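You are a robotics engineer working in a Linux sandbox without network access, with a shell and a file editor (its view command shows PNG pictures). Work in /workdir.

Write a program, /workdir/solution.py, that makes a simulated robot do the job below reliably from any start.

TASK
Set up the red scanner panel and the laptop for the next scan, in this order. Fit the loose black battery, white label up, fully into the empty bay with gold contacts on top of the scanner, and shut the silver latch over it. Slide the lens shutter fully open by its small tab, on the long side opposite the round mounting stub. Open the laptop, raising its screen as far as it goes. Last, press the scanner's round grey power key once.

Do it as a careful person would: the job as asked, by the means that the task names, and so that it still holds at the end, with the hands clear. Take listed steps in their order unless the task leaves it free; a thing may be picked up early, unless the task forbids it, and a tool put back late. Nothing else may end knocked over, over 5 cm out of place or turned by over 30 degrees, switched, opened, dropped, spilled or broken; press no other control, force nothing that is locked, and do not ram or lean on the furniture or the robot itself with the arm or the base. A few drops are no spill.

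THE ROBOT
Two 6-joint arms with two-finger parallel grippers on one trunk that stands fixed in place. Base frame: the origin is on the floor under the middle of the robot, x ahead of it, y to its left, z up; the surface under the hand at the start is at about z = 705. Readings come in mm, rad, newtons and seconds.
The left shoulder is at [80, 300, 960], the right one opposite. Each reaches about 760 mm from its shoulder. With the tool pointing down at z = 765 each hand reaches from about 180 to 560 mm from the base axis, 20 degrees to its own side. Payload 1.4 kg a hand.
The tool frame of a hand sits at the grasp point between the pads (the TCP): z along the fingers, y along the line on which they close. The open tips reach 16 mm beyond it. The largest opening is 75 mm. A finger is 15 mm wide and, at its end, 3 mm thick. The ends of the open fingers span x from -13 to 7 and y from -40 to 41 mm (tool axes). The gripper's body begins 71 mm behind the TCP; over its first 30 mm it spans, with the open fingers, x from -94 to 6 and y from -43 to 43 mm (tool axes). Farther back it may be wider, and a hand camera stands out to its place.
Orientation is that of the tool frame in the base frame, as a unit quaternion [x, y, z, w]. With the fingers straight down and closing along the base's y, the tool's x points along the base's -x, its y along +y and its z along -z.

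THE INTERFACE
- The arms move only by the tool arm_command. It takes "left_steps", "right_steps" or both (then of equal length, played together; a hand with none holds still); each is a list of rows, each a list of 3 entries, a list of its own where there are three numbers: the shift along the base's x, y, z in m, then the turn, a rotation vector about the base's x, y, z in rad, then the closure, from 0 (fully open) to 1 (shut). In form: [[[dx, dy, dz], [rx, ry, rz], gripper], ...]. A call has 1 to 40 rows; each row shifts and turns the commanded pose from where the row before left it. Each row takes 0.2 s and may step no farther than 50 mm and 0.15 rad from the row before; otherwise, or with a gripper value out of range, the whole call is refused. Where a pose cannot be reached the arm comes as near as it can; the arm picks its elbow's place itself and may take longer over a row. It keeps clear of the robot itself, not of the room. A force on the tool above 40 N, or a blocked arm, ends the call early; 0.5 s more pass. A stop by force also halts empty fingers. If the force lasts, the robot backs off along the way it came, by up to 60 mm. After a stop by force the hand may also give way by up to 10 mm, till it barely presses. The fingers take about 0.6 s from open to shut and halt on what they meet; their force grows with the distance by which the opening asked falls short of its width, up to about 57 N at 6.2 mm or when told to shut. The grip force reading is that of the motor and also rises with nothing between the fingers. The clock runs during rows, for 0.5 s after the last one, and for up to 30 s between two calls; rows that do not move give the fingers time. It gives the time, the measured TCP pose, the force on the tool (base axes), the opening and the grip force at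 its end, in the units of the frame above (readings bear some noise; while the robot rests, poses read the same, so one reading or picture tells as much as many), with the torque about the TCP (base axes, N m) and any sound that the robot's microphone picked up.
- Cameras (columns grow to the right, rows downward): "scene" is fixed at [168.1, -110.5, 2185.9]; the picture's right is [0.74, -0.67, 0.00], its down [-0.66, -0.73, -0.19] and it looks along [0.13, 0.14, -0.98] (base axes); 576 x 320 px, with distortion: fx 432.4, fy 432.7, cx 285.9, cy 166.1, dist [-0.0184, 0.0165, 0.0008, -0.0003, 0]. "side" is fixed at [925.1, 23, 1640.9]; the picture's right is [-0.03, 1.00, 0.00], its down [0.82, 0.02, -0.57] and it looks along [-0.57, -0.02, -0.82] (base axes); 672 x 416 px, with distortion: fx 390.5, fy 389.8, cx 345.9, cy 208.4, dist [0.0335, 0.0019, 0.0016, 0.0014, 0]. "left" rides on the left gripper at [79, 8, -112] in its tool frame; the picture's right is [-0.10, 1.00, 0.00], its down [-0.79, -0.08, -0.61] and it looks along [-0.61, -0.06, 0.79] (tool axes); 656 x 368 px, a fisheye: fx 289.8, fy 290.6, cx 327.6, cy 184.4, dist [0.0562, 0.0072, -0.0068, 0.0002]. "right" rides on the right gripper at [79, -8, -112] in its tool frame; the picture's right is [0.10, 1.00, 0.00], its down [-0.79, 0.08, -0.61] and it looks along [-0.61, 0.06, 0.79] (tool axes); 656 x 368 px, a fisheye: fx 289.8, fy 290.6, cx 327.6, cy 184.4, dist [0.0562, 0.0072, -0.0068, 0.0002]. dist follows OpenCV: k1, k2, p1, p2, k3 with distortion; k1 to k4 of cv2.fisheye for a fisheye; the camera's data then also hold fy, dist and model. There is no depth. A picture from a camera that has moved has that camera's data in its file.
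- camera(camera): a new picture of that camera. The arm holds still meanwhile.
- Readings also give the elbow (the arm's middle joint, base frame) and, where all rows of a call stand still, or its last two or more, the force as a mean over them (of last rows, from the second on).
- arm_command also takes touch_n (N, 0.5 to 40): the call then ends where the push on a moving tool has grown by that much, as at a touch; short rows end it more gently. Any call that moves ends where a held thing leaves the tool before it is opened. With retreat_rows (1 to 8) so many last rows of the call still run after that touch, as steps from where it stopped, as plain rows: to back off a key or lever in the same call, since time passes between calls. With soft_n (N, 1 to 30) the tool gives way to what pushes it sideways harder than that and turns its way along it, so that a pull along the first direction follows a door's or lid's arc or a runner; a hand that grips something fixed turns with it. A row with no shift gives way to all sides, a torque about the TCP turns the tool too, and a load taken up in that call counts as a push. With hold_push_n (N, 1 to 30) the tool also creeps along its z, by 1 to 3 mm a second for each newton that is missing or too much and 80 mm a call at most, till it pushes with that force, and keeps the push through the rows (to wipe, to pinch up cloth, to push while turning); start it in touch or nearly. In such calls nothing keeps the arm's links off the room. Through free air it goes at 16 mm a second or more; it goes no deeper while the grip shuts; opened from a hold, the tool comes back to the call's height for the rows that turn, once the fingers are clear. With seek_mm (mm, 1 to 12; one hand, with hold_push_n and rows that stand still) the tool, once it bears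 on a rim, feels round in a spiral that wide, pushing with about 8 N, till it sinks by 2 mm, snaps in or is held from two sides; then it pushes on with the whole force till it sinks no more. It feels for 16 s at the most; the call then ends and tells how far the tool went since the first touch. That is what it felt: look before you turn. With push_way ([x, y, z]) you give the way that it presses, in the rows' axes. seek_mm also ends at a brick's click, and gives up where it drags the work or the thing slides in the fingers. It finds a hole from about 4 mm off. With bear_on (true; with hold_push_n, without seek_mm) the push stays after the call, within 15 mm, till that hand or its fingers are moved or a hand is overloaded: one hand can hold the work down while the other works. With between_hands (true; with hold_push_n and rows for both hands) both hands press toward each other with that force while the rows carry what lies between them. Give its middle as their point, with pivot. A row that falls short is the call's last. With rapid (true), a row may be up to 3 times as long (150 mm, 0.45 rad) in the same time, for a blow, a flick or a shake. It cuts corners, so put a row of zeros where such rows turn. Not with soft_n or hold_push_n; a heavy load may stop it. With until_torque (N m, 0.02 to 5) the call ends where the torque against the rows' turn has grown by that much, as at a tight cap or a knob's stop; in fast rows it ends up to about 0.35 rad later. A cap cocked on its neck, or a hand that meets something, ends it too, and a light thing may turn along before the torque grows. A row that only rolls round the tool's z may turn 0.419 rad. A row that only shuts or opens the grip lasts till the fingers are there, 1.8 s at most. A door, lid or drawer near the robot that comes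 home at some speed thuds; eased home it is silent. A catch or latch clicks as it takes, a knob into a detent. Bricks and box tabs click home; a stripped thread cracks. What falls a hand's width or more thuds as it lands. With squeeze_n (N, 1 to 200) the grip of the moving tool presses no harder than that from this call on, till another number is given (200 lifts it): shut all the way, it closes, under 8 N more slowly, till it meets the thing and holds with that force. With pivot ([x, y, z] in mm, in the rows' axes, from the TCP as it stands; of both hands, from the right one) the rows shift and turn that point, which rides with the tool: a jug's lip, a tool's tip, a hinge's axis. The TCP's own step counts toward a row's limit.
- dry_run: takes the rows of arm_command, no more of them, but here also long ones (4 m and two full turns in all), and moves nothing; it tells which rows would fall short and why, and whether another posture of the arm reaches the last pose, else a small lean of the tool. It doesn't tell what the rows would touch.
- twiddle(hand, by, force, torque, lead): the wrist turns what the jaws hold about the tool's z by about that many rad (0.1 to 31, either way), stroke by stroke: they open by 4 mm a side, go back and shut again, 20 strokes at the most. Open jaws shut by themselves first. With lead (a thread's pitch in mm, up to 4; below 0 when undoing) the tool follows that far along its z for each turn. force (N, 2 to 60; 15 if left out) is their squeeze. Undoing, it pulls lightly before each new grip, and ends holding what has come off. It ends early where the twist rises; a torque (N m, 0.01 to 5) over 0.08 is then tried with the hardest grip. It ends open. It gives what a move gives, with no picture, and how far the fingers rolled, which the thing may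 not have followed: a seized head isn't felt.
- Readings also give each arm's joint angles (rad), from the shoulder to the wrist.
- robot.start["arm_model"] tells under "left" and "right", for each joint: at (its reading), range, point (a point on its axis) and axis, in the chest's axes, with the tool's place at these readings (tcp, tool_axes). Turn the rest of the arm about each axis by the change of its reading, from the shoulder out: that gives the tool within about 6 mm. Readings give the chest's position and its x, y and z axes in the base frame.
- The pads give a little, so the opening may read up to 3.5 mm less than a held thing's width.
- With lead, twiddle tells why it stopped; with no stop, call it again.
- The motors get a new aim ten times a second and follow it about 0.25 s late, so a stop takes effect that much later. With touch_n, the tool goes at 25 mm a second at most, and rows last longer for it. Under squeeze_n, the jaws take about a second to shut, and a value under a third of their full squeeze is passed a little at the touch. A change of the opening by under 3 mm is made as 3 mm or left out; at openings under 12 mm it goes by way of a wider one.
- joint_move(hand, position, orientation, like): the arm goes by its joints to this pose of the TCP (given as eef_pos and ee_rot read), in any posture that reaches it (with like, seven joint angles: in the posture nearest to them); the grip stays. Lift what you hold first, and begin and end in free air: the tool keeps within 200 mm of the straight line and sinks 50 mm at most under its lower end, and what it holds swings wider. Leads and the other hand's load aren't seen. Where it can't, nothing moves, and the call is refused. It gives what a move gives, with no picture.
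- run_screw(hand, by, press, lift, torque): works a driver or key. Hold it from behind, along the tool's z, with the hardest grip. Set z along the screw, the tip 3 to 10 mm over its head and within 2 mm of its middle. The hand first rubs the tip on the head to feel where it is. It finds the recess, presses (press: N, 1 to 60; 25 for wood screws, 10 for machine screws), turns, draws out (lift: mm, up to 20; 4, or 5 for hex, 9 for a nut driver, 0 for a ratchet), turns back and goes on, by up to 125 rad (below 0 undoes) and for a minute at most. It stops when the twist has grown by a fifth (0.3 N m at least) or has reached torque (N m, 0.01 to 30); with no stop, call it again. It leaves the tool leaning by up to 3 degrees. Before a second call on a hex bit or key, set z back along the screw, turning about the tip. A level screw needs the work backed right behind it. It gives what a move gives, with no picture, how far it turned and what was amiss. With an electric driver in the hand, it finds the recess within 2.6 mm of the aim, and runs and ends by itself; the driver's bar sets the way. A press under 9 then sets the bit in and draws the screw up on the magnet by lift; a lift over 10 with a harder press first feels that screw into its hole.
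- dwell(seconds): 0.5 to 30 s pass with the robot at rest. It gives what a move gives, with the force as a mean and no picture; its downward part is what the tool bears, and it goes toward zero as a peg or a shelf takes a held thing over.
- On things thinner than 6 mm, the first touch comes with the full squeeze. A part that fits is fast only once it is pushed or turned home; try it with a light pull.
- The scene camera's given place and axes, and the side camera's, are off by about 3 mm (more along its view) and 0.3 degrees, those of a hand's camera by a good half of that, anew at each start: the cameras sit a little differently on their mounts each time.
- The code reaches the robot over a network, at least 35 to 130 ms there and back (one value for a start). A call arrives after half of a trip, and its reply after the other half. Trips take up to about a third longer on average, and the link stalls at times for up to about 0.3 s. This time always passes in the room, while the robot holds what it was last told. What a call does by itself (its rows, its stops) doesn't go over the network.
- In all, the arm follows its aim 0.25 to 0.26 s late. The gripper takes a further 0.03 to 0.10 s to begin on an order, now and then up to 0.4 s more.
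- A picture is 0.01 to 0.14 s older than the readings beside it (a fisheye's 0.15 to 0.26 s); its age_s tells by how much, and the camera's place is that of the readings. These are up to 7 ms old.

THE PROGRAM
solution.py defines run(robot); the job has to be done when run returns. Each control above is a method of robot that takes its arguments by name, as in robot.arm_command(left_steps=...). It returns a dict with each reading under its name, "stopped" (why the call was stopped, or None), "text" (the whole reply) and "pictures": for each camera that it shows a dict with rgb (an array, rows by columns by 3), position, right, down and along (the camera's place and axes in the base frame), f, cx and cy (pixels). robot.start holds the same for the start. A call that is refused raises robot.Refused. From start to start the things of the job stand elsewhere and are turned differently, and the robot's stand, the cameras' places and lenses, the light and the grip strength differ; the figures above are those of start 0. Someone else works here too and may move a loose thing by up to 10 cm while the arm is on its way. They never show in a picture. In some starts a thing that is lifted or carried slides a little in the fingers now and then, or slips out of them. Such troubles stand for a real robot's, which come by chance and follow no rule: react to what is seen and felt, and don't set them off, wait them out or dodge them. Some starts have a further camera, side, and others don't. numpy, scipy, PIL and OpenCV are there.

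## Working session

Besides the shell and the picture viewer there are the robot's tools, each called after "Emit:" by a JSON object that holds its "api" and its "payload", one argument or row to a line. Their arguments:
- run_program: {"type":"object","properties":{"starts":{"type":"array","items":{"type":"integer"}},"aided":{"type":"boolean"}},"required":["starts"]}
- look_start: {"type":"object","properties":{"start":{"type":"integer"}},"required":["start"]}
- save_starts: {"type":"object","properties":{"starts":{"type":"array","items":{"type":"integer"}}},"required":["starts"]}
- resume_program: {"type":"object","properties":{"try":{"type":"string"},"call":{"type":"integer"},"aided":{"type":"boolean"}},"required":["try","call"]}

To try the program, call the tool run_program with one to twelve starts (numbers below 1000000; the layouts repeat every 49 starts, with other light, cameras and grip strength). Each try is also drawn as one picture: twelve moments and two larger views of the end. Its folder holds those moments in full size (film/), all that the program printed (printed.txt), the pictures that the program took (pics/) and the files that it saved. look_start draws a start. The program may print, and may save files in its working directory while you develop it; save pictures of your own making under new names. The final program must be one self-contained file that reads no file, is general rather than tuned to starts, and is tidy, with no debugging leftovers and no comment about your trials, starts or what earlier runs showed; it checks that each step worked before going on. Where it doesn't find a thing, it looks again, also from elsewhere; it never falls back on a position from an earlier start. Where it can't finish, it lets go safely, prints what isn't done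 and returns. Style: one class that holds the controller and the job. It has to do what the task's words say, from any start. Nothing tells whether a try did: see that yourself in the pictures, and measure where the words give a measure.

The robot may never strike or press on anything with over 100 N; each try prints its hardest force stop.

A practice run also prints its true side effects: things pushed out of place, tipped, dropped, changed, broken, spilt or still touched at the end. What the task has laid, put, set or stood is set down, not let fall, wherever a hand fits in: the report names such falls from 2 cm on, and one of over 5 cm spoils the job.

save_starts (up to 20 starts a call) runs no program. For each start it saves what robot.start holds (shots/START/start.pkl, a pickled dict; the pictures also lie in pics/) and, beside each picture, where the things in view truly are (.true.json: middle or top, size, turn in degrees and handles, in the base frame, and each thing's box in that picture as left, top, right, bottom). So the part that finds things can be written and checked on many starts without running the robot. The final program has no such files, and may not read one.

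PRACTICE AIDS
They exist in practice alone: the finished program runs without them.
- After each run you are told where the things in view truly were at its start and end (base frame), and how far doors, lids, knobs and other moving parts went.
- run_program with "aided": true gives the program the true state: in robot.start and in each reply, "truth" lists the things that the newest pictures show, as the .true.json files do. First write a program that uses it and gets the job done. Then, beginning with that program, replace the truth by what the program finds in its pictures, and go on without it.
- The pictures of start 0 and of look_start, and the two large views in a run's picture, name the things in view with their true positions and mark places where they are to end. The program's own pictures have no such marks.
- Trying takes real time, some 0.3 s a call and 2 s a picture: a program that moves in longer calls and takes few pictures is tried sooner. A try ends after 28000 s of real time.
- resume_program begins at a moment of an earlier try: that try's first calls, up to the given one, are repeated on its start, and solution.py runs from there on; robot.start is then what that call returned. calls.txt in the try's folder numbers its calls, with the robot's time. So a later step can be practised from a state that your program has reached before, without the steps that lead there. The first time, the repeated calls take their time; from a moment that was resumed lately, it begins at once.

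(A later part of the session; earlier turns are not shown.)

```bash
cd /workdir; cat src/70_controls.py src/75_laptop.py src/80_drag.py src/90_job.py
```

```text
    # --------------------------------------------------------- latch, shutter and key

    def plan_slide(self, points, ways, touch, moved):
        """The hand and its poses, in the scanner's frame, that come down beside a part and push it along the points.

        Each point gives the tips' lowest height. The first pose hovers, the second stands short of the first point.
        """
        scanner = self.frame('scanner')
        turns = turn('z', -heading(scanner)) @ leaning((0, 8, 16, 30, 45, 60))
        poses = shift(z=tip_lead(turns, [-UP])) @ touching(points, ways, turns)
        start = at(-12 * ways[0]) @ poses[:, :1]
        paths = np.concatenate([shift(z=45) @ start, start, poses], 1)
        moved = {name: scanner @ frames[[0, 0, *range(len(points))]] for name, frames in moved.items()}
        cost = 12 * angle_between(turns[:, :3, 2], -UP) + 0.25 * tip_lead(turns, ways).max(1)
        hand, index = self.best_path(scanner @ paths, cost, 0, touch=touch, moved=moved)
        return hand and (hand, paths[index], ways)

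    def slide(self, hand, path, ways):
        """Comes down beside a part of the scanner, pushes it along the path, and draws back."""
        self.calibrate(hand)
        self.travel(hand, self.frame('scanner') @ path[0], 0)
        for height in (22, 0):
            self.check_scanner(hand)
            self.settle(hand, self.frame('scanner') @ shift(z=height) @ path[1], 2, 3)
        scanner = self.frame('scanner')
        self.heard = ''
        self.push(hand, scanner @ path[2:], ways @ scanner[:3, :3].T, 6, beyond=7, level=True)
        self.relax(hand)
        self.doubt('scanner', NUDGED)
        back = at(scanner[:3, :3] @ [8, 0, 4]) @ self.tool(hand)
        self.move(hand, back, shift(z=45) @ back, pace=12)

    def plan_latch(self):
        bars = LATCH_PIVOT @ turn('z', np.linspace(min(self.value('latch'), 80 * DEG), LATCH_SHUT + 2 * DEG, 6))
        return self.plan_slide(carry(bars, [42, -3, 106]), bars[:, :3, 1], ('bar', 'fin'), {'latch': bars})

    def shut_latch(self):
        """Swings the latch over the battery; it is shut if it was heard to take or is seen there."""
        for _ in range(3):
            self.bring_within_reach('scanner', self.plan_latch)
            self.slide(*self.plan_latch())
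            taken = 'click' in self.heard
            self.assume('latch', LATCH_SHUT, 0.05)
            sweep = carry(LATCH_PIVOT, [[0, 0, 103], [50, 0, 103], [0, 50, 103]])
            angle = self.measure(next(self.scanner_views(sweep)), 'latch', np.arange(0, 93, 2) * DEG)
            self.note('latch %.0f' % (angle / DEG), None)
            if angle > LATCH_SHUT - (20 if taken else 3) * DEG:
                self.assume('latch', LATCH_SHUT, 0.02)
                return True
        return False

    def plan_shutter(self):
        tabs = shift(y=np.linspace(min(self.value('shutter'), 28), SHUTTER_TRAVEL + 2, 3))
        plans = (self.plan_slide(carry(tabs, point), tabs[:, :3, 1], ('tab',), {'shutter': tabs})
                 for point in ([133, 7, 36], [135, 7, 43]))
        return next(filter(None, plans), None)

    def see_shutter(self):
        view = next(self.scanner_views([[141, 10, 53], [141, 46, 53]], EAST + UP))
        self.measure(view, 'shutter', np.arange(0, 37, 0.5))
        self.note('shutter %.1f' % self.value('shutter'), None)

    def open_shutter(self):
        """Pushes the tab against its stop and sees that it is there."""
        for tolerance in (0.6, 1.1, 2.1):
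            self.bring_within_reach('scanner', *[self.plan_key] * (not self.key_touched), self.plan_shutter)
            self.slide(*self.plan_shutter())
            self.assume('shutter', SHUTTER_TRAVEL, 2)
            self.see_shutter()
            if self.value('shutter') > SHUTTER_TRAVEL - tolerance:
                return True
        return False

    def plan_key(self, leans=(0, 8, 16)):
        """The hand and its pose, in the scanner's frame, with the shut tips on the power key.

        The hand stands about upright: when it leans, its soft wrist lets the key bounce.
        """
        scanner = self.frame('scanner')
        turns = turn('z', -heading(scanner)) @ leaning(leans)
        poses = touching(POWER_KEY, -UP[None], turns)
        paths = scanner @ shift(z=np.array([45, 0])) @ poses
        hand, index = self.best_path(paths, 30 * angle_between(turns[:, :3, 2], -UP), 0,
                                     touch=('strip', 'scanner'), margin=2)
        return hand and (hand, poses[index, 0])

    def plan_far_key(self):
        return self.plan_key() or self.plan_key((22, 28)) or self.plan_key((40, 50))

    def display_lit(self):
        """Whether the scanner's display, which is black while it is off, shines blue; a second view confirms a no."""
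        for _, view in zip(range(2), self.scanner_views(DISPLAY[::7])):
            pixels = project(view, carry(inverse(self.camera_frame(view)) @ self.frame('scanner'), DISPLAY))
            blue = -sample(view['planes'][GOLD], pixels)[sample(view['free'], pixels) > 0.9]
            self.note('display %d %s' % (len(blue), np.round(np.percentile(np.r_[blue, 0], (25, 50, 75)), 2)), None)
            if (blue > 0.045).sum() > 0.6 * max(len(blue), 30):
                return True
        return False

    def press_power_key(self):
        """Presses the key; a further try is made only while the display is seen to stay dark."""
        for _ in range(3):
            if self.key_touched and self.display_lit():
                return True
            self.bring_within_reach('scanner', self.plan_key, self.plan_far_key)
            self.press(*self.plan_far_key())
        return self.display_lit()

    def press(self, hand, pose):
        """Presses the key to its bottom in one go and lets go of it smartly, so that it switches only once."""
        self.calibrate(hand)
        self.travel(hand, self.frame('scanner') @ shift(z=45) @ pose, 0)
        for height in (22, 10):
            self.check_scanner(hand)
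            self.settle(hand, self.frame('scanner') @ shift(z=height) @ pose, 1.5, 3)
        down = self.frame('scanner') @ shift(z=-2) @ pose
        self.note('key %.0f' % (angle_between(pose[:3, 2], -UP) / DEG), False, hand, down)
        self.heard, self.key_touched = '', True
        aims, pressure = self.aims(hand, [down]), self.give(hand, -(4 + 4 / softness(hand, self.joints(hand), UP)) * UP)
        if self.play(hand, aims + [aims[-1] + pressure], 6) and 'click' not in self.heard:
            self.play(hand, [self.aim[hand] + pressure], 8)
        self.note('key', False, hand, down)
        aim = forward(hand, self.aim[hand])
        inward = unit((arm_frames(hand, self.aim[hand])[0] - aim)[:3, 3] * [1, 1, 0])
        self.play(hand, [backward(hand, at(115 * UP + 20 * inward) @ aim)], 140, still=3, rapid=True)
        self.note('key', False, hand, down)
        self.doubt('scanner', NUDGED)

    # ------------------------------------------------------------------------- laptop

    def see_laptop(self):
        """Measures the laptop from where a hand camera sees the whole screen; tries other views if it does not."""
        eye, known = None, (self.state.copy(), self.spread.copy(), dict(self.anchor))
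        for angle in (self.value('lid'), self.value('lid'), 25 * DEG, 75 * DEG):
            self.assume('lid', angle, 3 * DEG)
            lid = self.frame('lid')
            way = -lid[:3, 2] - self.frame('laptop')[:3, 1]
            way[2] = max(way[2], 0)
            view = self.inspect(carry(lid, EDGES['screen']['point'][::4] - 2 * UP), way, (380, 460, 540), shun=eye)
            eye = self.camera_frame(view)[:3, 3]
            if self.see_fixed('laptop') and self.scan(view, 'lid', np.arange(12, 136, 6) * DEG, 3 * DEG, 'screen'):
                return
            self.state, self.spread, self.anchor = known[0].copy(), known[1].copy(), dict(known[2])
        raise RuntimeError('the laptop is not to be seen')

    def lid_strokes(self, angles):
        """Ways to push the lid through the angles: poses in the laptop's frame, and scores by hand, way and angle."""
        laptop, lids = self.frame('laptop'), HINGE @ turn('x', -angles)
        turns = turn('z', -heading(laptop)) @ leaning((50, 65, 80, 95), 90)
        turns = turns[turns[:, 1, 2] > 0.35]
        spots = np.column_stack(grid(np.linspace(-186, 186, 7), (-242, -210, -170, -135, -110, -88), [-3.5]))
        poses = np.concatenate([touching(carry(lids, spot), lids[:, :3, 2], turns) for spot in spots])
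        slant = angle_between(poses[..., :3, 2], lids[:, :3, 2])
        force = lid_moment(angles) / np.repeat(-spots[:, 1], len(turns))[:, None]
        scores = np.full((len(SIDE),) + force.shape, -np.inf)
        for side, hand in enumerate(SIDE):
            rows = np.arange(len(poses))
            for k, way in enumerate(lid_ways(angles) @ laptop[:3, :3].T):
                rows = rows[(slant[rows, k] < 72 * DEG) & (force[rows, k] < 12)]
                paths = laptop @ at(np.outer((0, -25) if k == 0 else [0], lids[k, :3, 2])) @ poses[rows, k, None]
                scores[side, rows, k] = self.rate(hand, paths, 0, ('lid',), {'lid': laptop @ lids[k]}, 2,
                                                  force[rows, k, None, None] * way) - 6 * slant[rows, k] - force[rows, k]
                rows = rows[np.isfinite(scores[side, rows, k])]
        return poses, np.minimum.accumulate(scores, -1)

    def lid_within_reach(self):
        """Whether both the next and the last stretch of the lid's way can be pushed."""
        now, end = self.value('lid'), LID_STOP + 3 * DEG
        return all(np.isfinite(self.lid_strokes(np.linspace(*stretch, 2))[1][..., -1].max())
                   for stretch in ((end, max(now, 115 * DEG)), (now, min(now + 15 * DEG, end))))

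    def raise_lid(self):
        """Pushes the lid from inside as far as one stroke can; True if that stroke was aimed beyond the stop."""
        now, end = self.value('lid'), LID_STOP + 3 * DEG
        angles = np.linspace(now, end, int(abs(end - now) / (5 * DEG)) + 2)
        poses, scores = self.lid_strokes(angles)
        scores += 40 * angles + 10 * (angles == end) + [[[3 * self.is_out(hand)]] for hand in SIDE]
        scores[..., 0] = -np.inf
        if not np.isfinite(scores.max()):
            raise RuntimeError('the lid is out of reach')
        side, index, last = np.unravel_index(scores.argmax(), scores.shape)
        hand, path, angles = list(SIDE)[side], poses[index, :last + 1], angles[:last + 1]
        self.note('stroke %s %s %s' % (hand, np.round(angles[[0, -1]] / DEG), self.rel(HINGE @ turn('x', -angles[0]), path[0] @ TIP)), None)
        hover = at(-25 * turn('x', -now)[:3, 2]) @ path[0]
        self.calibrate(hand)
        self.travel(hand, self.frame('laptop') @ hover, 0)
        laptop, first = self.frame('laptop'), (inverse(HINGE) @ path[0] @ TIP)[1:3, 3]
        self.settle(hand, laptop @ hover, 4, 2)
        load = lid_moment(now) / norm(first)
        self.push(hand, laptop @ path, lid_ways(angles) @ laptop[:3, :3].T, load + 5, 1.2 * load)
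        tip = self.tool(hand) @ TIP
        self.relax(hand)
        self.doubt('laptop', [6, 6, 0, 0, 0, 0.03])
        self.see_fixed('laptop')
        tip = (inverse(self.frame('laptop') @ HINGE) @ tip)[1:3, 3]
        self.assume('lid', now + np.arctan2(*tip) - np.arctan2(*first), 3 * DEG)
        self.note('lid by tip %.1f' % (self.value('lid') / DEG), None)
        self.move(hand, at(-30 * self.frame('lid')[:3, 2]) @ self.tool(hand))
        return angles[-1] == end

    def open_laptop(self):
        """Raises the lid, stroke by stroke, till it is seen at its stop."""
        pushed_home = False
        for _ in range(9):
            self.see_laptop()
            self.note('lid %.1f laptop %s' % (self.value('lid') / DEG, self.rel(np.eye(4), self.frame('laptop') @ shift(-30.3, -137.65))), None)
            if self.value('lid') > LID_STOP - (3 if pushed_home else 1) * DEG:
                self.put_back('laptop')
                return True
            self.bring_within_reach('laptop', self.lid_within_reach)
            pushed_home = self.raise_lid()
        return False

    # ------------------------------------------------- sliding the scanner or the laptop

    def pinches(self, name):
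        """Where a hand can take hold of a thing, in its frame: (point, directions, tool poses, opening, parts).

        The shutter's tab is moved only in ways that keep it against its stop, unless its turn has come.
        """
        if name == 'laptop':
            swivel, flip = grid(np.arange(-45, 46, 15) * DEG, (0, np.pi))
            turns = turn('z', swivel) @ turn('x', -np.pi / 2) @ turn('z', flip)
            edges = HINGE @ turn('x', -self.value('lid')) @ shift(np.array([-180, -120, 0, 120, 180]), -254, 2.5)
            return [(edge[:3, 3], range(-135, -44, 15), edge @ turns, 50, ('lid',))
                    for edge in edges if self.value('lid') < 45 * DEG]
        pitch, flip = grid(np.arange(20, 61, 10) * DEG, (0, np.pi))
        turns = turn('y', pitch) @ turn('z', flip) @ DOWN
        stub, tab = np.array([-105, 0, 36]), np.array([126, 11 + self.value('shutter'), 40])
        is_next, is_open = self.value('latch') > LATCH_SHUT / 2, self.value('shutter') > SHUTTER_TRAVEL / 2
        ways = range(30, 151, 15) if is_open else range(-60, 21 if is_next else -19, 10)
        return [(stub, range(132, 229, 12), at(stub) @ turn('z', np.pi) @ turns, OPEN, ('stub',)),
                (tab, ways, touching(tab, -EAST[None], turns)[:, 0], 32, ('tab', 'scanner'))]

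    def walls(self, name):
        """Where the shut tips can push a thing, well away from its corners; as in pinches.

        The shutter's plate, which would slide, covers all of its side but for one end.
        """
        any_way = (-14, 0, 14)
        if name == 'laptop':
            spots = [((x, -284, 20), 90, any_way) for x in range(-120, 121, 60)] + [((-204, -245, 20), 0, any_way)]
            spots += [((172 * end, -284, 20), 90, np.add(any_way, 14 * end)) for end in (-1, 1)]
            spots += [((204, y, 20), 180, any_way) for y in (-235, -140, -45)]
        else:
            spots = [((123, -136 if self.value('shutter') > SHUTTER_TRAVEL / 2 else 134, 42), 180, any_way)]
            spots += [((-68, y, 40), 0, any_way) for y in (-120, -65, 65, 120)] + [((-121, 0, 38), 0, range(-21, 22, 7))]
            spots += [((x, 160 * end, 40), -90 * end, any_way) for x in (-20, 25, 75) for end in (-1, 1)]
        turns, holds = leaning((20, 35, 50, 65), 30), []
        for point, inward, slants in spots:
            way = turn('z', inward * DEG)[None, :3, 0]
            poses = touching(np.array(point), way, turns[turns[:, :3, 2] @ way[0] > 0.25])[:, 0]
            holds.append((np.array(point), np.add(inward, slants), poses, 0, ('scanner', 'strip', 'stub', 'base')))
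        return holds

    def strokes(self, name, holds, worst):
        """The free strokes that leave a thing less far out of place than worst, the best first."""
        here, strokes = self.frame(name), []
        home = self.home.get(name, here)
        for hold in holds:
            for direction in np.array(hold[1]) * DEG:
                path, force = slid(name, hold[0], direction, 26)
                gaps, away = self.room_around(name, here @ path), displacement(name, home, here @ path)
                free = (np.minimum.accumulate(gaps) > min(gaps[0], 15) - 2) & (away < worst) & (np.abs(heading(path)) < 41 * DEG)
                prices = away + 0.5 * self.useless.count(tuple(hold[0]))
                prices += overhang(home, here @ path) / 25 * (name == 'scanner')
                strokes += [(prices[k], path[:k + 1], direction, force, hold) for k in range(2, len(path)) if free[k]]
        return [stroke[1:] for stroke in sorted(strokes, key=lambda stroke: stroke[0])]

    def plan_drag(self, name, holds, plans=(), worst=np.inf, spare=3):
        """The best stroke that a hand can make, such that the plans can be made from spare steps before its end."""
        here, frames, hopeless = self.frame(name), self.frames(), set()
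        vain = np.empty((0, 1, 4, 4))
        for path, direction, force, (point, _, poses, opening, touch) in self.strokes(name, holds, worst):
            ends = here @ path[[max(-1 - spare, -len(path)), -1]]
            if (*point, direction) in hopeless or (displacement(name, vain, ends) < 0.1).any():
                continue
            way, marks = turn('z', direction)[:3, 0], path[[0, 0, 0, len(path) // 2, -1]]
            hover = poses @ shift(z=-45) if opening else at(40 * UP - 20 * way) @ poses
            paths = here @ marks @ np.stack([hover, poses if opening else at(-20 * way) @ poses] + [poses] * 3, 1)
            moved = {rider: here @ marks @ inverse(here) @ frames[rider] for rider in self.riders(name)}
            load = force * (way + 0.4 * UP * (opening > 0 and here[0, :3] @ way < 0))
            hand, index = self.best_path(paths, 0, opening, touch=touch, moved=moved, margin=2,
                                         loads=(here @ marks)[:, :3, :3] @ load)
            if hand is None:
                hopeless.add((*point, direction))
                continue
            for end in ends:
                with self.supposing(name, end):
                    possible = all(plan() for plan in plans)
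                if not possible:
                    vain = np.vstack([vain, [[end]]])
                    break
            else:
                return hand, point, hover[index], poses[index], opening, path, load
        return None

    def drag(self, name, hand, point, hover, pose, opening, path, load):
        """Takes hold of a thing, or sets the shut tips against it, slides it along the path, and finds it again."""
        self.note('drag %s %s hold %s load %s to %s' % (name, hand, self.rel(np.eye(4), pose), np.round(load, 1), self.rel(FOOTING[name][0], path[-1] @ FOOTING[name][0])), None)
        self.calibrate(hand)
        self.travel(hand, self.frame(name) @ hover, opening)
        if name == 'scanner':
            self.check_scanner(hand)
        else:
            self.correct(self.look(hand), 'screen', share=0.8, least=30)
        here, way = self.frame(name), unit(load)
        self.home.setdefault(name, here)
        self.settle(hand, here @ hover, 3, 1)
        self.settle(hand, here @ at(-15 * way * (not opening)) @ pose, 2, 3)
        if opening:
            self.grip(hand, 0)
        if not opening or self.width(hand) > 3:
            tools = here @ path @ (inverse(here) @ self.tool(hand) if opening else pose)
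            self.push(hand, tools, (here @ path)[:, :3, :3] @ way, 30, 0.8 * norm(load), level=not opening)
            self.relax(hand)
            self.place(name, here @ path[norm((tools - self.tool(hand))[:, :3, 3]).argmin()], [12, 12, 1, 0, 0, 0.1])
        if opening:
            self.grip(hand, opening)
        back = self.tool(hand) @ inverse(pose) @ hover
        self.move(hand, back if opening else at(-20 * self.frame(name)[:3, :3] @ way) @ self.tool(hand), back)
        if name == 'scanner':
            self.find_scanner_again(hand)
            if point[0] > 100:
                self.see_shutter()
        else:
            self.doubt('lid', 4 * DEG)
            self.see_laptop()
        if displacement(name, here, self.frame(name)) < 0.15:
            self.useless.append(tuple(point))
        self.note('dragged %s; from home %s' % (self.rel(here @ FOOTING[name][0], self.frame(name) @ FOOTING[name][0]), self.rel(self.home[name] @ FOOTING[name][0], self.frame(name) @ FOOTING[name][0])), None)

    def find_scanner_again(self, hand):
        """Finds the scanner after a slide, by the fixed cameras and then from near by."""
        self.see_fixed('scanner')
        self.doubt('scanner', NUDGED)
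        self.calibrated.discard(hand)
        self.calibrate(hand)

    def bring_within_reach(self, name, *plans):
        """Slides a thing, as little as is needed, till all the plans can be made, or at least the last."""
        for _ in range(3):
            if all(plan() for plan in plans):
                return
            choices = [(self.pinches(name), plans, np.inf, spare) for spare in (3, 2, 1)] + [(self.walls(name), plans, 2)]
            stroke = next(filter(None, (self.plan_drag(name, *choice) for choice in choices)), None)
            if stroke:
                self.drag(name, *stroke)
            elif len(plans) > 1:
                return self.bring_within_reach(name, *plans[1:])
        if not plans[-1]():
            raise RuntimeError(f'the {name} is out of reach')

    def put_back(self, name):
        """Slides a thing that has been moved back to where it stood; True once it is near there."""
        for _ in range(8):
            away = displacement(name, self.home[name], self.frame(name)) if name in self.home else 0
            stroke = away > 0.66 and self.plan_drag(name, self.walls(name) + self.pinches(name), worst=away - 0.12)
            if not stroke:
                break
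            self.drag(name, *stroke)
            if 'open the shutter' in self.done and self.value('shutter') < SHUTTER_TRAVEL - 2.1:
                self.open_shutter()
        return away < 0.95

    # ---------------------------------------------------------------------------- job

    def recover(self):
        """Lets go of all, the battery on the table or the scanner, takes the hands away and looks again."""
        for hand in filter(self.is_out, SIDE):
            self.relax(hand)
            if self.holder == hand:
                self.put_aside(hand)
            elif self.closure[hand] == 1 and self.width(hand) > 3:
                self.grip(hand, min(self.width(hand) + 20, OPEN))
            self.park(hand)
        for name in filter(self.anchor.__contains__, ('scanner', 'laptop')):
            self.see_fixed(name)

    def attempt(self, step):
        """Does a step, and begins it anew after a mishap; True once it is seen to be done."""
        for _ in range(3):
            try:
                return step()
            except (RuntimeError, self.robot.Refused) as mishap:
                print('Mishap:', mishap)
            try:
                self.recover()
            except (RuntimeError, self.robot.Refused) as mishap:
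                print('Mishap:', mishap)
        return False

    def do_job(self):
        steps = {'find the scanner and the laptop': self.survey,
                 'fit the battery': self.fit_battery,
                 'shut the latch': self.shut_latch,
                 'open the shutter': self.open_shutter,
                 'open the laptop': self.open_laptop,
                 'press the power key': self.press_power_key}
        for name, step in steps.items():
            if not self.attempt(step):
                break
            self.done.append(name)
            self.note('DONE ' + name, None)
        left = list(steps)[len(self.done):]
        left += [f'slide the {name} back to its place' for name in list(self.home)
                 if not self.attempt(lambda: self.put_back(name))]
        for hand in SIDE:
            self.attempt(lambda: self.park(hand))
        print('Not done: ' + ', '.join(left) if left else 'All is done.')


def run(robot):
    ScanSetup(robot).do_job()
```

```bash
cd /workdir; cat tools/build.sh; cat exp/all.py; cat tools/py; cat tools/off.py; cat tools/ed.py; cat tools/pr; cat tools/lg; ls exp tools
```

```text
#!/bin/bash
# build.sh [experiment]: concatenates src/*.py (and the debug class plus an experiment) into solution.py
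cd /workdir; cat src/*.py | grep -v '^ *self\.note(' > tools/sol.py
if [ -n "$1" ]; then cat src/*.py tools/dbg.py $1 > solution.py; else cp tools/sol.py solution.py; fi
python3 -m py_compile solution.py
def run(robot): guarded(robot, job)
def job(j):
    j.do_job()
    for c in j.fixed_cameras: j.look(c)
#!/bin/bash
# runs stdin as a python script with tools/ importable and off.* imported
cd /workdir/tools; (echo "from off import *"; cat) | exec python3 - "$@"
import sys,pickle,time; sys.path.insert(0,'/workdir/tools')
from sol import *
import sol
from truth import truth
from mont import mont
class Fake:
    def __init__(s,start): s.start=start; s.pics=dict(start['pictures'])
    def camera(s,camera): return {'pictures':{camera:s.pics[camera]}}
def shot(s): return ScanSetup(Fake(pickle.load(open(f'/workdir/shots/{s}/start.pkl','rb'))))
def true_frames(T):
    if not isinstance(T,dict): T=truth(T)
    P=lambda t:shift(*t['centre'][:2],TABLE)@turn('z',t['yaw']*DEG)
    return dict(scanner=P(T['red scanner panel']),battery=P(T['battery pack']),laptop=P(T['laptop'])@shift(30.3,137.65))
def diff(A,B): D=inverse(B)@A; return np.round([*D[:3,3],heading(D)/DEG],1)
def draw(j,view,names,k=1,g=0.6,crop=None):
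    im=cv2.resize((255*(view['rgb'][...,::-1]/255.)**g*(0.75+0.25*view['free'][...,None])).astype(np.uint8),None,fx=k,fy=k,interpolation=cv2.INTER_CUBIC)
    for n in names:
        e,px,nn,sc=j.visible_edges(view,EDGES[n],j.state)
        if not len(e): continue
        off,c=find_edges(view,e['colour'],px,nn,np.full(len(e),2.5))
        for p,o,cc in zip(px,off,c): cv2.circle(im,np.int32(np.round(((p+.5)*k-.5)*8)).tolist(),9,(0,255,0) if cc>0.035 and abs(o)<1.5 else (255,80,0),-1,cv2.LINE_AA,3)
    return im
def load(run): return pickle.load(open(f'/workdir/runs/{run}/views.pkl','rb'))
def restore(d):
    """(job, view) as they were when the picture was taken"""
    j=ScanSetup.__new__(ScanSetup); j.__dict__.update({k:x for k,x in pickle.loads(pickle.dumps(d)).items() if k!='pic'})
    if 'read' not in d: j.take_readings(j.readings)
    if d['pic'] is None: return j,None
    v=dict(d['pic']); v['planes']=colour_planes(v['rgb']); v['free']=j.free_pixels(v); return j,v
def ortho(j,view,frame,o,ex,ey,ur,vr,k=5,g=0.45,step=10):
    us=np.arange(ur[0],ur[1],1/k); vs=np.arange(vr[1],vr[0],-1/k); U,W=np.meshgrid(us,vs)
    P=np.array(o,float)+U[...,None]*np.array(ex,float)+W[...,None]*np.array(ey,float)
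    im=cv2.remap(view['rgb'],project(view,carry(inverse(j.camera_frame(view))@frame,P.reshape(-1,3))).reshape(U.shape+(2,)).astype(np.float32),None,cv2.INTER_CUBIC)
    im=im[...,::-1].astype(np.float32); im=(255*np.clip(im/max(np.percentile(im,97),1),0,1)**g).astype(np.uint8).copy()
    for u in range(int(np.ceil(ur[0]/step))*step,int(ur[1]),step):
        x=int((u-ur[0])*k); cv2.putText(im,str(u),(x-10,im.shape[0]-4),0,0.35,(255,0,0))
        for w in range(int(np.ceil(vr[0]/step))*step,int(vr[1]),step): cv2.circle(im,(x,int((vr[1]-w)*k)),1,(0,255,0),-1)
    for w in range(int(np.ceil(vr[0]/step))*step,int(vr[1]),step): cv2.putText(im,str(w),(0,int((vr[1]-w)*k)+3),0,0.35,(255,0,0))
    return im
def sub(f,a,b,cnt=1):
    f='/workdir/src/'+f; s=open(f).read(); assert a in s,(f,a); open(f,'w').write(s.replace(a,b) if cnt==0 else s.replace(a,b,cnt))
def between(f,a,b,new):
    f='/workdir/src/'+f; s=open(f).read(); i=s.index(a); k=s.index(b,i) if b else len(s); open(f,'w').write(s[:i]+new+s[k:])
#!/bin/bash
# prints a run's log without blank lines; default: the newest run
d=${1:+/workdir/runs/$1}; d=${d:-$(ls -dt /workdir/runs/* | head -1)}; echo $d; grep -v '^$' $d/printed.txt | cut -c1-${2:-200}
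#!/bin/bash
# short log of runs: lg 019_start3 ...
for r in "$@"; do /workdir/tools/pr $r 400 | grep -v "^push\|  see .*True$\|in bay\|^key\|^       laptop\|detect scene .* True\|HEARD\|^DONE find\|scan lid True\|^lid by\|^set down" | sed 's/stopped in row [0-9]* ([a-z]* hand): //; s/the force on the tool passed its limit at/F/; s/ (the readings.*//; s/; the commanded.*//; s/\.\([] ]\)/\1/g; s/  */ /g; s/hold \(\[ *[^ ]* [^ ]*\)[^]]*\]/\1]/; s/battery at.*//' | cut -c1-${W:-130} | awk '{if ($0 ~ /^(DONE|latch|shutter|pick|display| !!| see| detect| scan)/) printf "%s; ", $0; else printf "\n%s; ", $0} END {print ""}'; done
exp:
all.py
e1.py
e10.py
e11.py
e12.py
e13.py
e14.py
e15.py
e2.py
e3.py
e4.py
e5.py
e6.py
e7.py
e8.py
e9.py

tools:
allbacks
allplans
ba.py
backs.py
build.sh
cal.py
crop.py
dbg.py
ed.py
explib.py
feas.py
kin.py
lg
local.py
mk.sh
mont.py
off.py
ortho.py
plans.py
pr
py
sol.py
tab.py
truth.py
vis.py
zoom.py
```

```bash
cd /workdir; cat tools/dbg.py; cat tools/plans.py; cat tools/allplans; ls runs | tail -40
```

```text
import pickle, time
np.set_printoptions(suppress=True)
class Dbg(ScanSetup):
    def __init__(s, robot):
        s.views = []; s.T = []; s.t0 = time.time()
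        if 'scene' not in robot.start['pictures']: robot.start['pictures']['scene'] = None
        s.truth = {}
        class Tap:
            def __getattr__(_, k): return getattr(robot, k)
            def camera(_, **kw):
                r = robot.camera(**kw)
                s.truth.update({t['name']: t for t in r.get('truth') or []}); return r
        super().__init__(Tap())
    def look(s, camera):
        v = super().look(camera)
        s.views.append(dict(pic={k: x for k, x in v.items() if k not in ('planes', 'free')}, **s.snapshot()))
        return v
    def snapshot(s):
        d = {k: x for k, x in s.__dict__.items() if k not in ('robot', 'views', 'T', 't0')}
        d['readings'] = {k: x for k, x in s.readings.items() if k not in ('pictures', 'truth', 'arm_model')}
        return pickle.loads(pickle.dumps(d))
    def correct(s, view, *names, **kw):
        m = s.match(view, *names); ok = super().correct(view, *names, **kw)
        print('  see', len(s.views) - 1, view['name'], names, '%.2f' % m[0], m[1], ok)
        return ok
    def play(s, hand, *a, **kw):
        ok = super().play(hand, *a, **kw)
        s.T.append((hand, s.readings['t'], s.aim[hand].copy(), s.read[hand].copy(), s.readings[hand + '_ft_force'], s.readings[hand + '_ft_torque'], s.width(hand)))
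        extra = [l for l in s.readings['text'].split('\n') if l.split(':')[0] not in s.readings and l.strip()]
        if extra or not ok: print('  !!', hand, s.readings['t'], s.readings['stopped'], ' | '.join(extra)[:300])
        return ok
    def take_readings(s, r):
        if r.get('heard'): print('  HEARD', r['t'], r['heard'])
        super().take_readings(r)
    def show(s, hand, pose=None, tag=''):
        r = s.readings; o = '%s %s t%.0f' % (tag, hand[0], r['t'])
        if pose is not None: o += ' err %s %s' % (np.round((s.tool(hand) - pose)[:3, 3], 1), np.round(rotation_between(pose, s.tool(hand)) / DEG, 1))
        print(o, 'F', r[hand + '_ft_force'], 'w', r[hand + '_width'], r[hand + '_finger_force'])
    def rel(s, a, b):
        D = inverse(a) @ b
        return np.round(np.r_[D[:3, 3], Rotation.from_matrix(D[:3, :3]).as_rotvec() / DEG], 1)
    def dump(s):
        s.views.append(dict(pic=None, **s.snapshot())); pickle.dump(s.views, open('views.pkl', 'wb')); pickle.dump(s.T, open('calls.pkl', 'wb'))
    def note(s, tag, see=True, hand=None, pose=None):
        if see is None: return print(tag, 't%.0f' % s.readings['t'])
        if hand: return s.show(hand, pose, tag)
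        if see: s.see_held(s.holder); s.show(s.holder)
        print(tag, 'in bay', s.rel(s.frame('scanner') @ BAY, s.frame('battery')))
    def pick(s, hand, index):
        grasp = GRASPS[index]; print('pick', hand, 'pitch %.0f' % (np.arcsin(-grasp[2, 0]) / DEG), grasp[:3, 3].round(0), 'battery at', s.rel(np.eye(4), s.frame('battery'))); return super().pick(hand, index)
    def set_down(s, hand, pose):
        print('set down at', s.rel(s.frame('scanner'), pose)); return super().set_down(hand, pose)
    def scan(s, view, name, *a):
        ok = super().scan(view, name, *a); m = s.match(view, *a[2:]); T = s.truth
        print('  scan', name, ok, '%.2f %d' % m[:2], 'value %.1f' % (s.value(name) / (1 if name == 'shutter' else DEG)))
        if name == 'lid': print('       laptop', s.rel(np.eye(4), s.frame('laptop') @ shift(-30.3, -137.65))[[0, 1, 5]], *(('TRUE', T['laptop lid']['now'], T['laptop']['centre'][:2], T['laptop']['yaw'], T['laptop']['tilt']) if 'laptop lid' in T else ()))
        return ok
    def detect(s, view, name, *a, **kw):
        ok = super().detect(view, name, *a, **kw)
        if name != 'battery' or not ok: print('  detect', view['name'], name, ok)
        return ok
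def guarded(robot, job):
    j = Dbg(robot)
    try: job(j)
    except Exception:
        import traceback, sys; traceback.print_exc(file=sys.stdout)
    j.dump(); print('\n' * 2500)
def resumed(robot, run, t, job):
    """goes on from the state kept with the last picture at robot time t"""
    V = pickle.load(open(f'/workdir/runs/{run}/views.pkl', 'rb'))
    d = [d for d in V if abs(d['readings']['t'] - t) < 0.06][0]
    robot.start['pictures'] = {'scene': None}
    j = Dbg(robot); truth = j.truth
    j.__dict__.update({k: x for k, x in d.items() if k != 'pic'}); j.truth = truth
    try: job(j)
    except Exception:
        import traceback, sys; traceback.print_exc(file=sys.stdout)
    j.dump(); print('\n' * 2500)
"""offline: which plans exist per layout, and which drags would be chosen (drags are taken to go as planned)"""
from off import *
def rel(a,b):
    D=inverse(a)@b; return np.round([*D[:2,3],heading(D)/DEG])
def job(s):
    j=shot(s); F=true_frames(s); j.log=''
    for n in F: j.place(n,F[n],[1]*6)
    for h in SIDE: j.read[h]=PARK.copy()
    def drag(name,hand,point,hover,pose,opening,path,load):
        home=j.home.setdefault(name,j.frame(name)); C=FOOTING[name][0]
        j.place(name,j.frame(name)@path[-1],[1]*6)
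        j.log+=' %s%s@%d>%s=%.1f'%(hand[0],np.round(point[:2]),round(np.arctan2(load[1],load[0])/DEG),rel(home@C,j.frame(name)@C),displacement(name,home,j.frame(name)))
    j.drag=drag
    return j
def step(j,tag,f,*a):
    t=time.time(); j.log=''
    try:
        if f(*a) is False and len(a)==1: j.log+=' STUCK'
    except RuntimeError: j.log+=' NONE'
    return ' | %s%s%s'%(tag,j.log,'(%.0fs)'%(time.time()-t) if time.time()-t>4 else '') if j.log else ''
def carried(j,p):
    if not p: return ' NOCARRY'
    hand,g,goal=p
    j.place('battery',j.frame('scanner')@BAY if goal is None else goal,[1]*6,'scanner' if goal is None or goal[2,3]>745 else 'room')
    return ' %s%.0f%s'%(hand[0],np.arcsin(-GRASPS[g][2,0])/DEG,'' if goal is None else '>stop')
if __name__=='__main__':
  for s in map(int,sys.argv[1:]):
    j=job(s); o='%2d'%s; B=j.bring_within_reach; plans=j.plan_key,j.plan_shutter,j.plan_carry
    need=[bool(p()) for p in plans]
    if not need[2]:
        o+=' far%s'%np.int32(need)+carried(j,j.plan_stow())
        o+=step(j,'bay',B,'scanner',*plans)
    for _ in range(4):
        p=j.plan_carry(); o+=carried(j,p)
        if not p or p[2] is None: break
    j.place('battery',j.frame('scanner')@BAY,[1]*6,'scanner')
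    o+=step(j,'latch',B,'scanner',j.plan_latch); j.assume('latch',np.pi/2,0.1)
    o+=step(j,'tab',B,'scanner',j.plan_key,j.plan_shutter); j.assume('shutter',34,0.1)
    o+=step(j,'lid',B,'laptop',j.lid_within_reach); j.assume('lid',LID_STOP,0.1)
    o+=step(j,'back',j.put_back,'laptop')
    o+=step(j,'key',B,'scanner',j.plan_key,j.plan_far_key)
    o+=step(j,'back',j.put_back,'scanner')
    print(o,flush=True)
#!/bin/bash
cd /workdir; tools/build.sh; cd tools; A=(${@:-$(seq 0 48)}); a=(); b=(); for i in ${!A[@]}; do if ((i%2)); then a+=(${A[i]}); else b+=(${A[i]}); fi; done
export OMP_NUM_THREADS=1 OPENBLAS_NUM_THREADS=1
(timeout 560 python3 plans.py ${a[@]} > /tmp/p0 2>&1 &  timeout 560 python3 plans.py ${b[@]} > /tmp/p1 2>&1; wait); sort -n /tmp/p0 /tmp/p1 | sed 's/\.\([] ]\)/\1/g; s/  */ /g'
026_start10
026_start18
026_start27
026_start34
026_start47
026_start5
027_start108
027_start66
027_start67
027_start76
027_start78
027_start96
028_start115
028_start125
028_start127
028_start132
028_start134
028_start145
029_start134
030_start134
031_start134
032_start134
033_start134
034_start134
035_start134
036_start134
037_start2
038_start132
039_start155
039_start164
039_start174
039_start176
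039_start183
039_start194
040_start204
040_start213
040_start223
040_start225
040_start232
040_start243
```

```bash
cd /workdir; tools/lg 040_start232 040_start213 | cut -c1-420
```

```text
/workdir/runs/040_start232; pick right pitch -30 [ 0 0 28] ;  see 8 right ('scanner',) 1.00 13 False;  see 9 right ('scanner',) 0.00 0 False;  see 10 right ('scanner',) 0.00 0 False; 
Mishap: the battery slipped out of the fingers;  detect right battery False;  detect right battery False;  see 18 left ('scanner',) 0.00 0 False;  detect left battery False;  detect left battery False;  see 19 left ('scanner',) 0.00 0 False;  detect left battery False;  detect left battery False;  detect right battery False;  detect right battery False;  see 21 right ('scanner',) 0.00 0 False;  detect right battery F
Mishap: the battery is not to be seen;  see 31 left ('scanner',) 0.00 0 False;  detect left battery False;  detect left battery False;  see 34 left ('scanner',) 0.00 0 False;  detect left battery False;  detect left battery False;  see 35 left ('scanner',) 0.00 0 False;  detect left battery False;  detect left battery False;  detect right battery False;  detect right battery False;  see 37 right ('scanner',) 0.00 0 F
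Mishap: the scanner is out of reach; 
Not done: fit the battery, shut the latch, open the shutter, open the laptop, press the power key; 

/workdir/runs/040_start213; pick right pitch -10 [ 0 0 29] ; 
drag scanner left [142.4 11] load [13.2 -4.8 5.6] to [112 -68.4 0 0 0 -22.8] t46;  see 13 left ('scanner',) 0.00 0 False; shutter 0.5 t97; 
dragged [111.5 -60.4 0.6 0.3 0 -24.5]; from home [111.5 -60.4 0.6 0.3 0 -24.5] t97; pick right pitch 0 [ 0 0 28] ;  see 18 right ('battery',) 0.36 13 False; pick right pitch -10 [ 0 0 29] ; pick right pitch 0 [ 0 0 28] ; 
Mishap: the battery does not go into the bay; pick right pitch 0 [ 0 0 28] ; 
Mishap: the battery slipped out of the fingers; pick right pitch 0 [ 0 0 28] ; DONE fit the battery t296; latch 90 t327; DONE shut the latch t327; shutter 35.5 t353; DONE open the shutter t353; 
lid 28.0 laptop [376.8 267.8 706.7 -0 -0 2.2] t357; 
drag laptop right [-169.5 -300.6] load [ 0 15.2 0 ] to [ 4.6 41.5 0 0 0 -12.7] t357;  see 64 right ('screen',) 0.95 18 False;  !! right 407.9 F 40 N;  !! right 418.4 F 40 N;  !! right 428.8 F 40 N;  !! right 434.0 F 40 N;  !! right 443.1 F 40 N;  !! right 445.3 None ;  scan lid False 0.47 30 value 28.0;  scan lid False 0.61 39 value 28.0;  scan lid False 0.53 34 value 25.0;  see 76 scene ('laptop',) 0.45 23 False;  s
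Mishap: the laptop is not to be seen;  scan lid False 0.53 34 value 28.0;  scan lid False 0.58 37 value 28.0;  scan lid False 0.45 29 value 25.0;  see 92 scene ('laptop',) 0.46 24 False;  scan lid False 0.36 22 value 75.0; 
Mishap: the laptop is not to be seen;  scan lid False 0.47 30 value 28.0;  scan lid False 0.62 40 value 28.0;  scan lid False 0.48 31 value 25.0;  see 108 scene ('laptop',) 0.45 23 False;  scan lid False 0.34 21 value 75.0; 
Mishap: the laptop is not to be seen; 
drag scanner right [142.4 46.5] load [-10.4 6 0 ] to [-86.3 21.9 0 0 0 31.5] t504;  see 113 right ('scanner',) 0.00 0 False; shutter 35.5 t550; 
dragged [-80.1 18 -0.3 -0.4 -0 31.2]; from home [48 -9.7 -1.3 -0.3 -0.4 6.6] t550; 
drag scanner right [ 139.2 -136] load [-10 0 0] to [-26.5 3.3 0 0 0 -14 ] t550; shutter 35.0 t585; 
dragged [-30 -1.7 0.3 0.2 0 -10.7]; from home [ 18.4 -14.8 -1.3 -0.1 -0.5 -4.1] t585; 
Not done: open the laptop, press the power key; 
```

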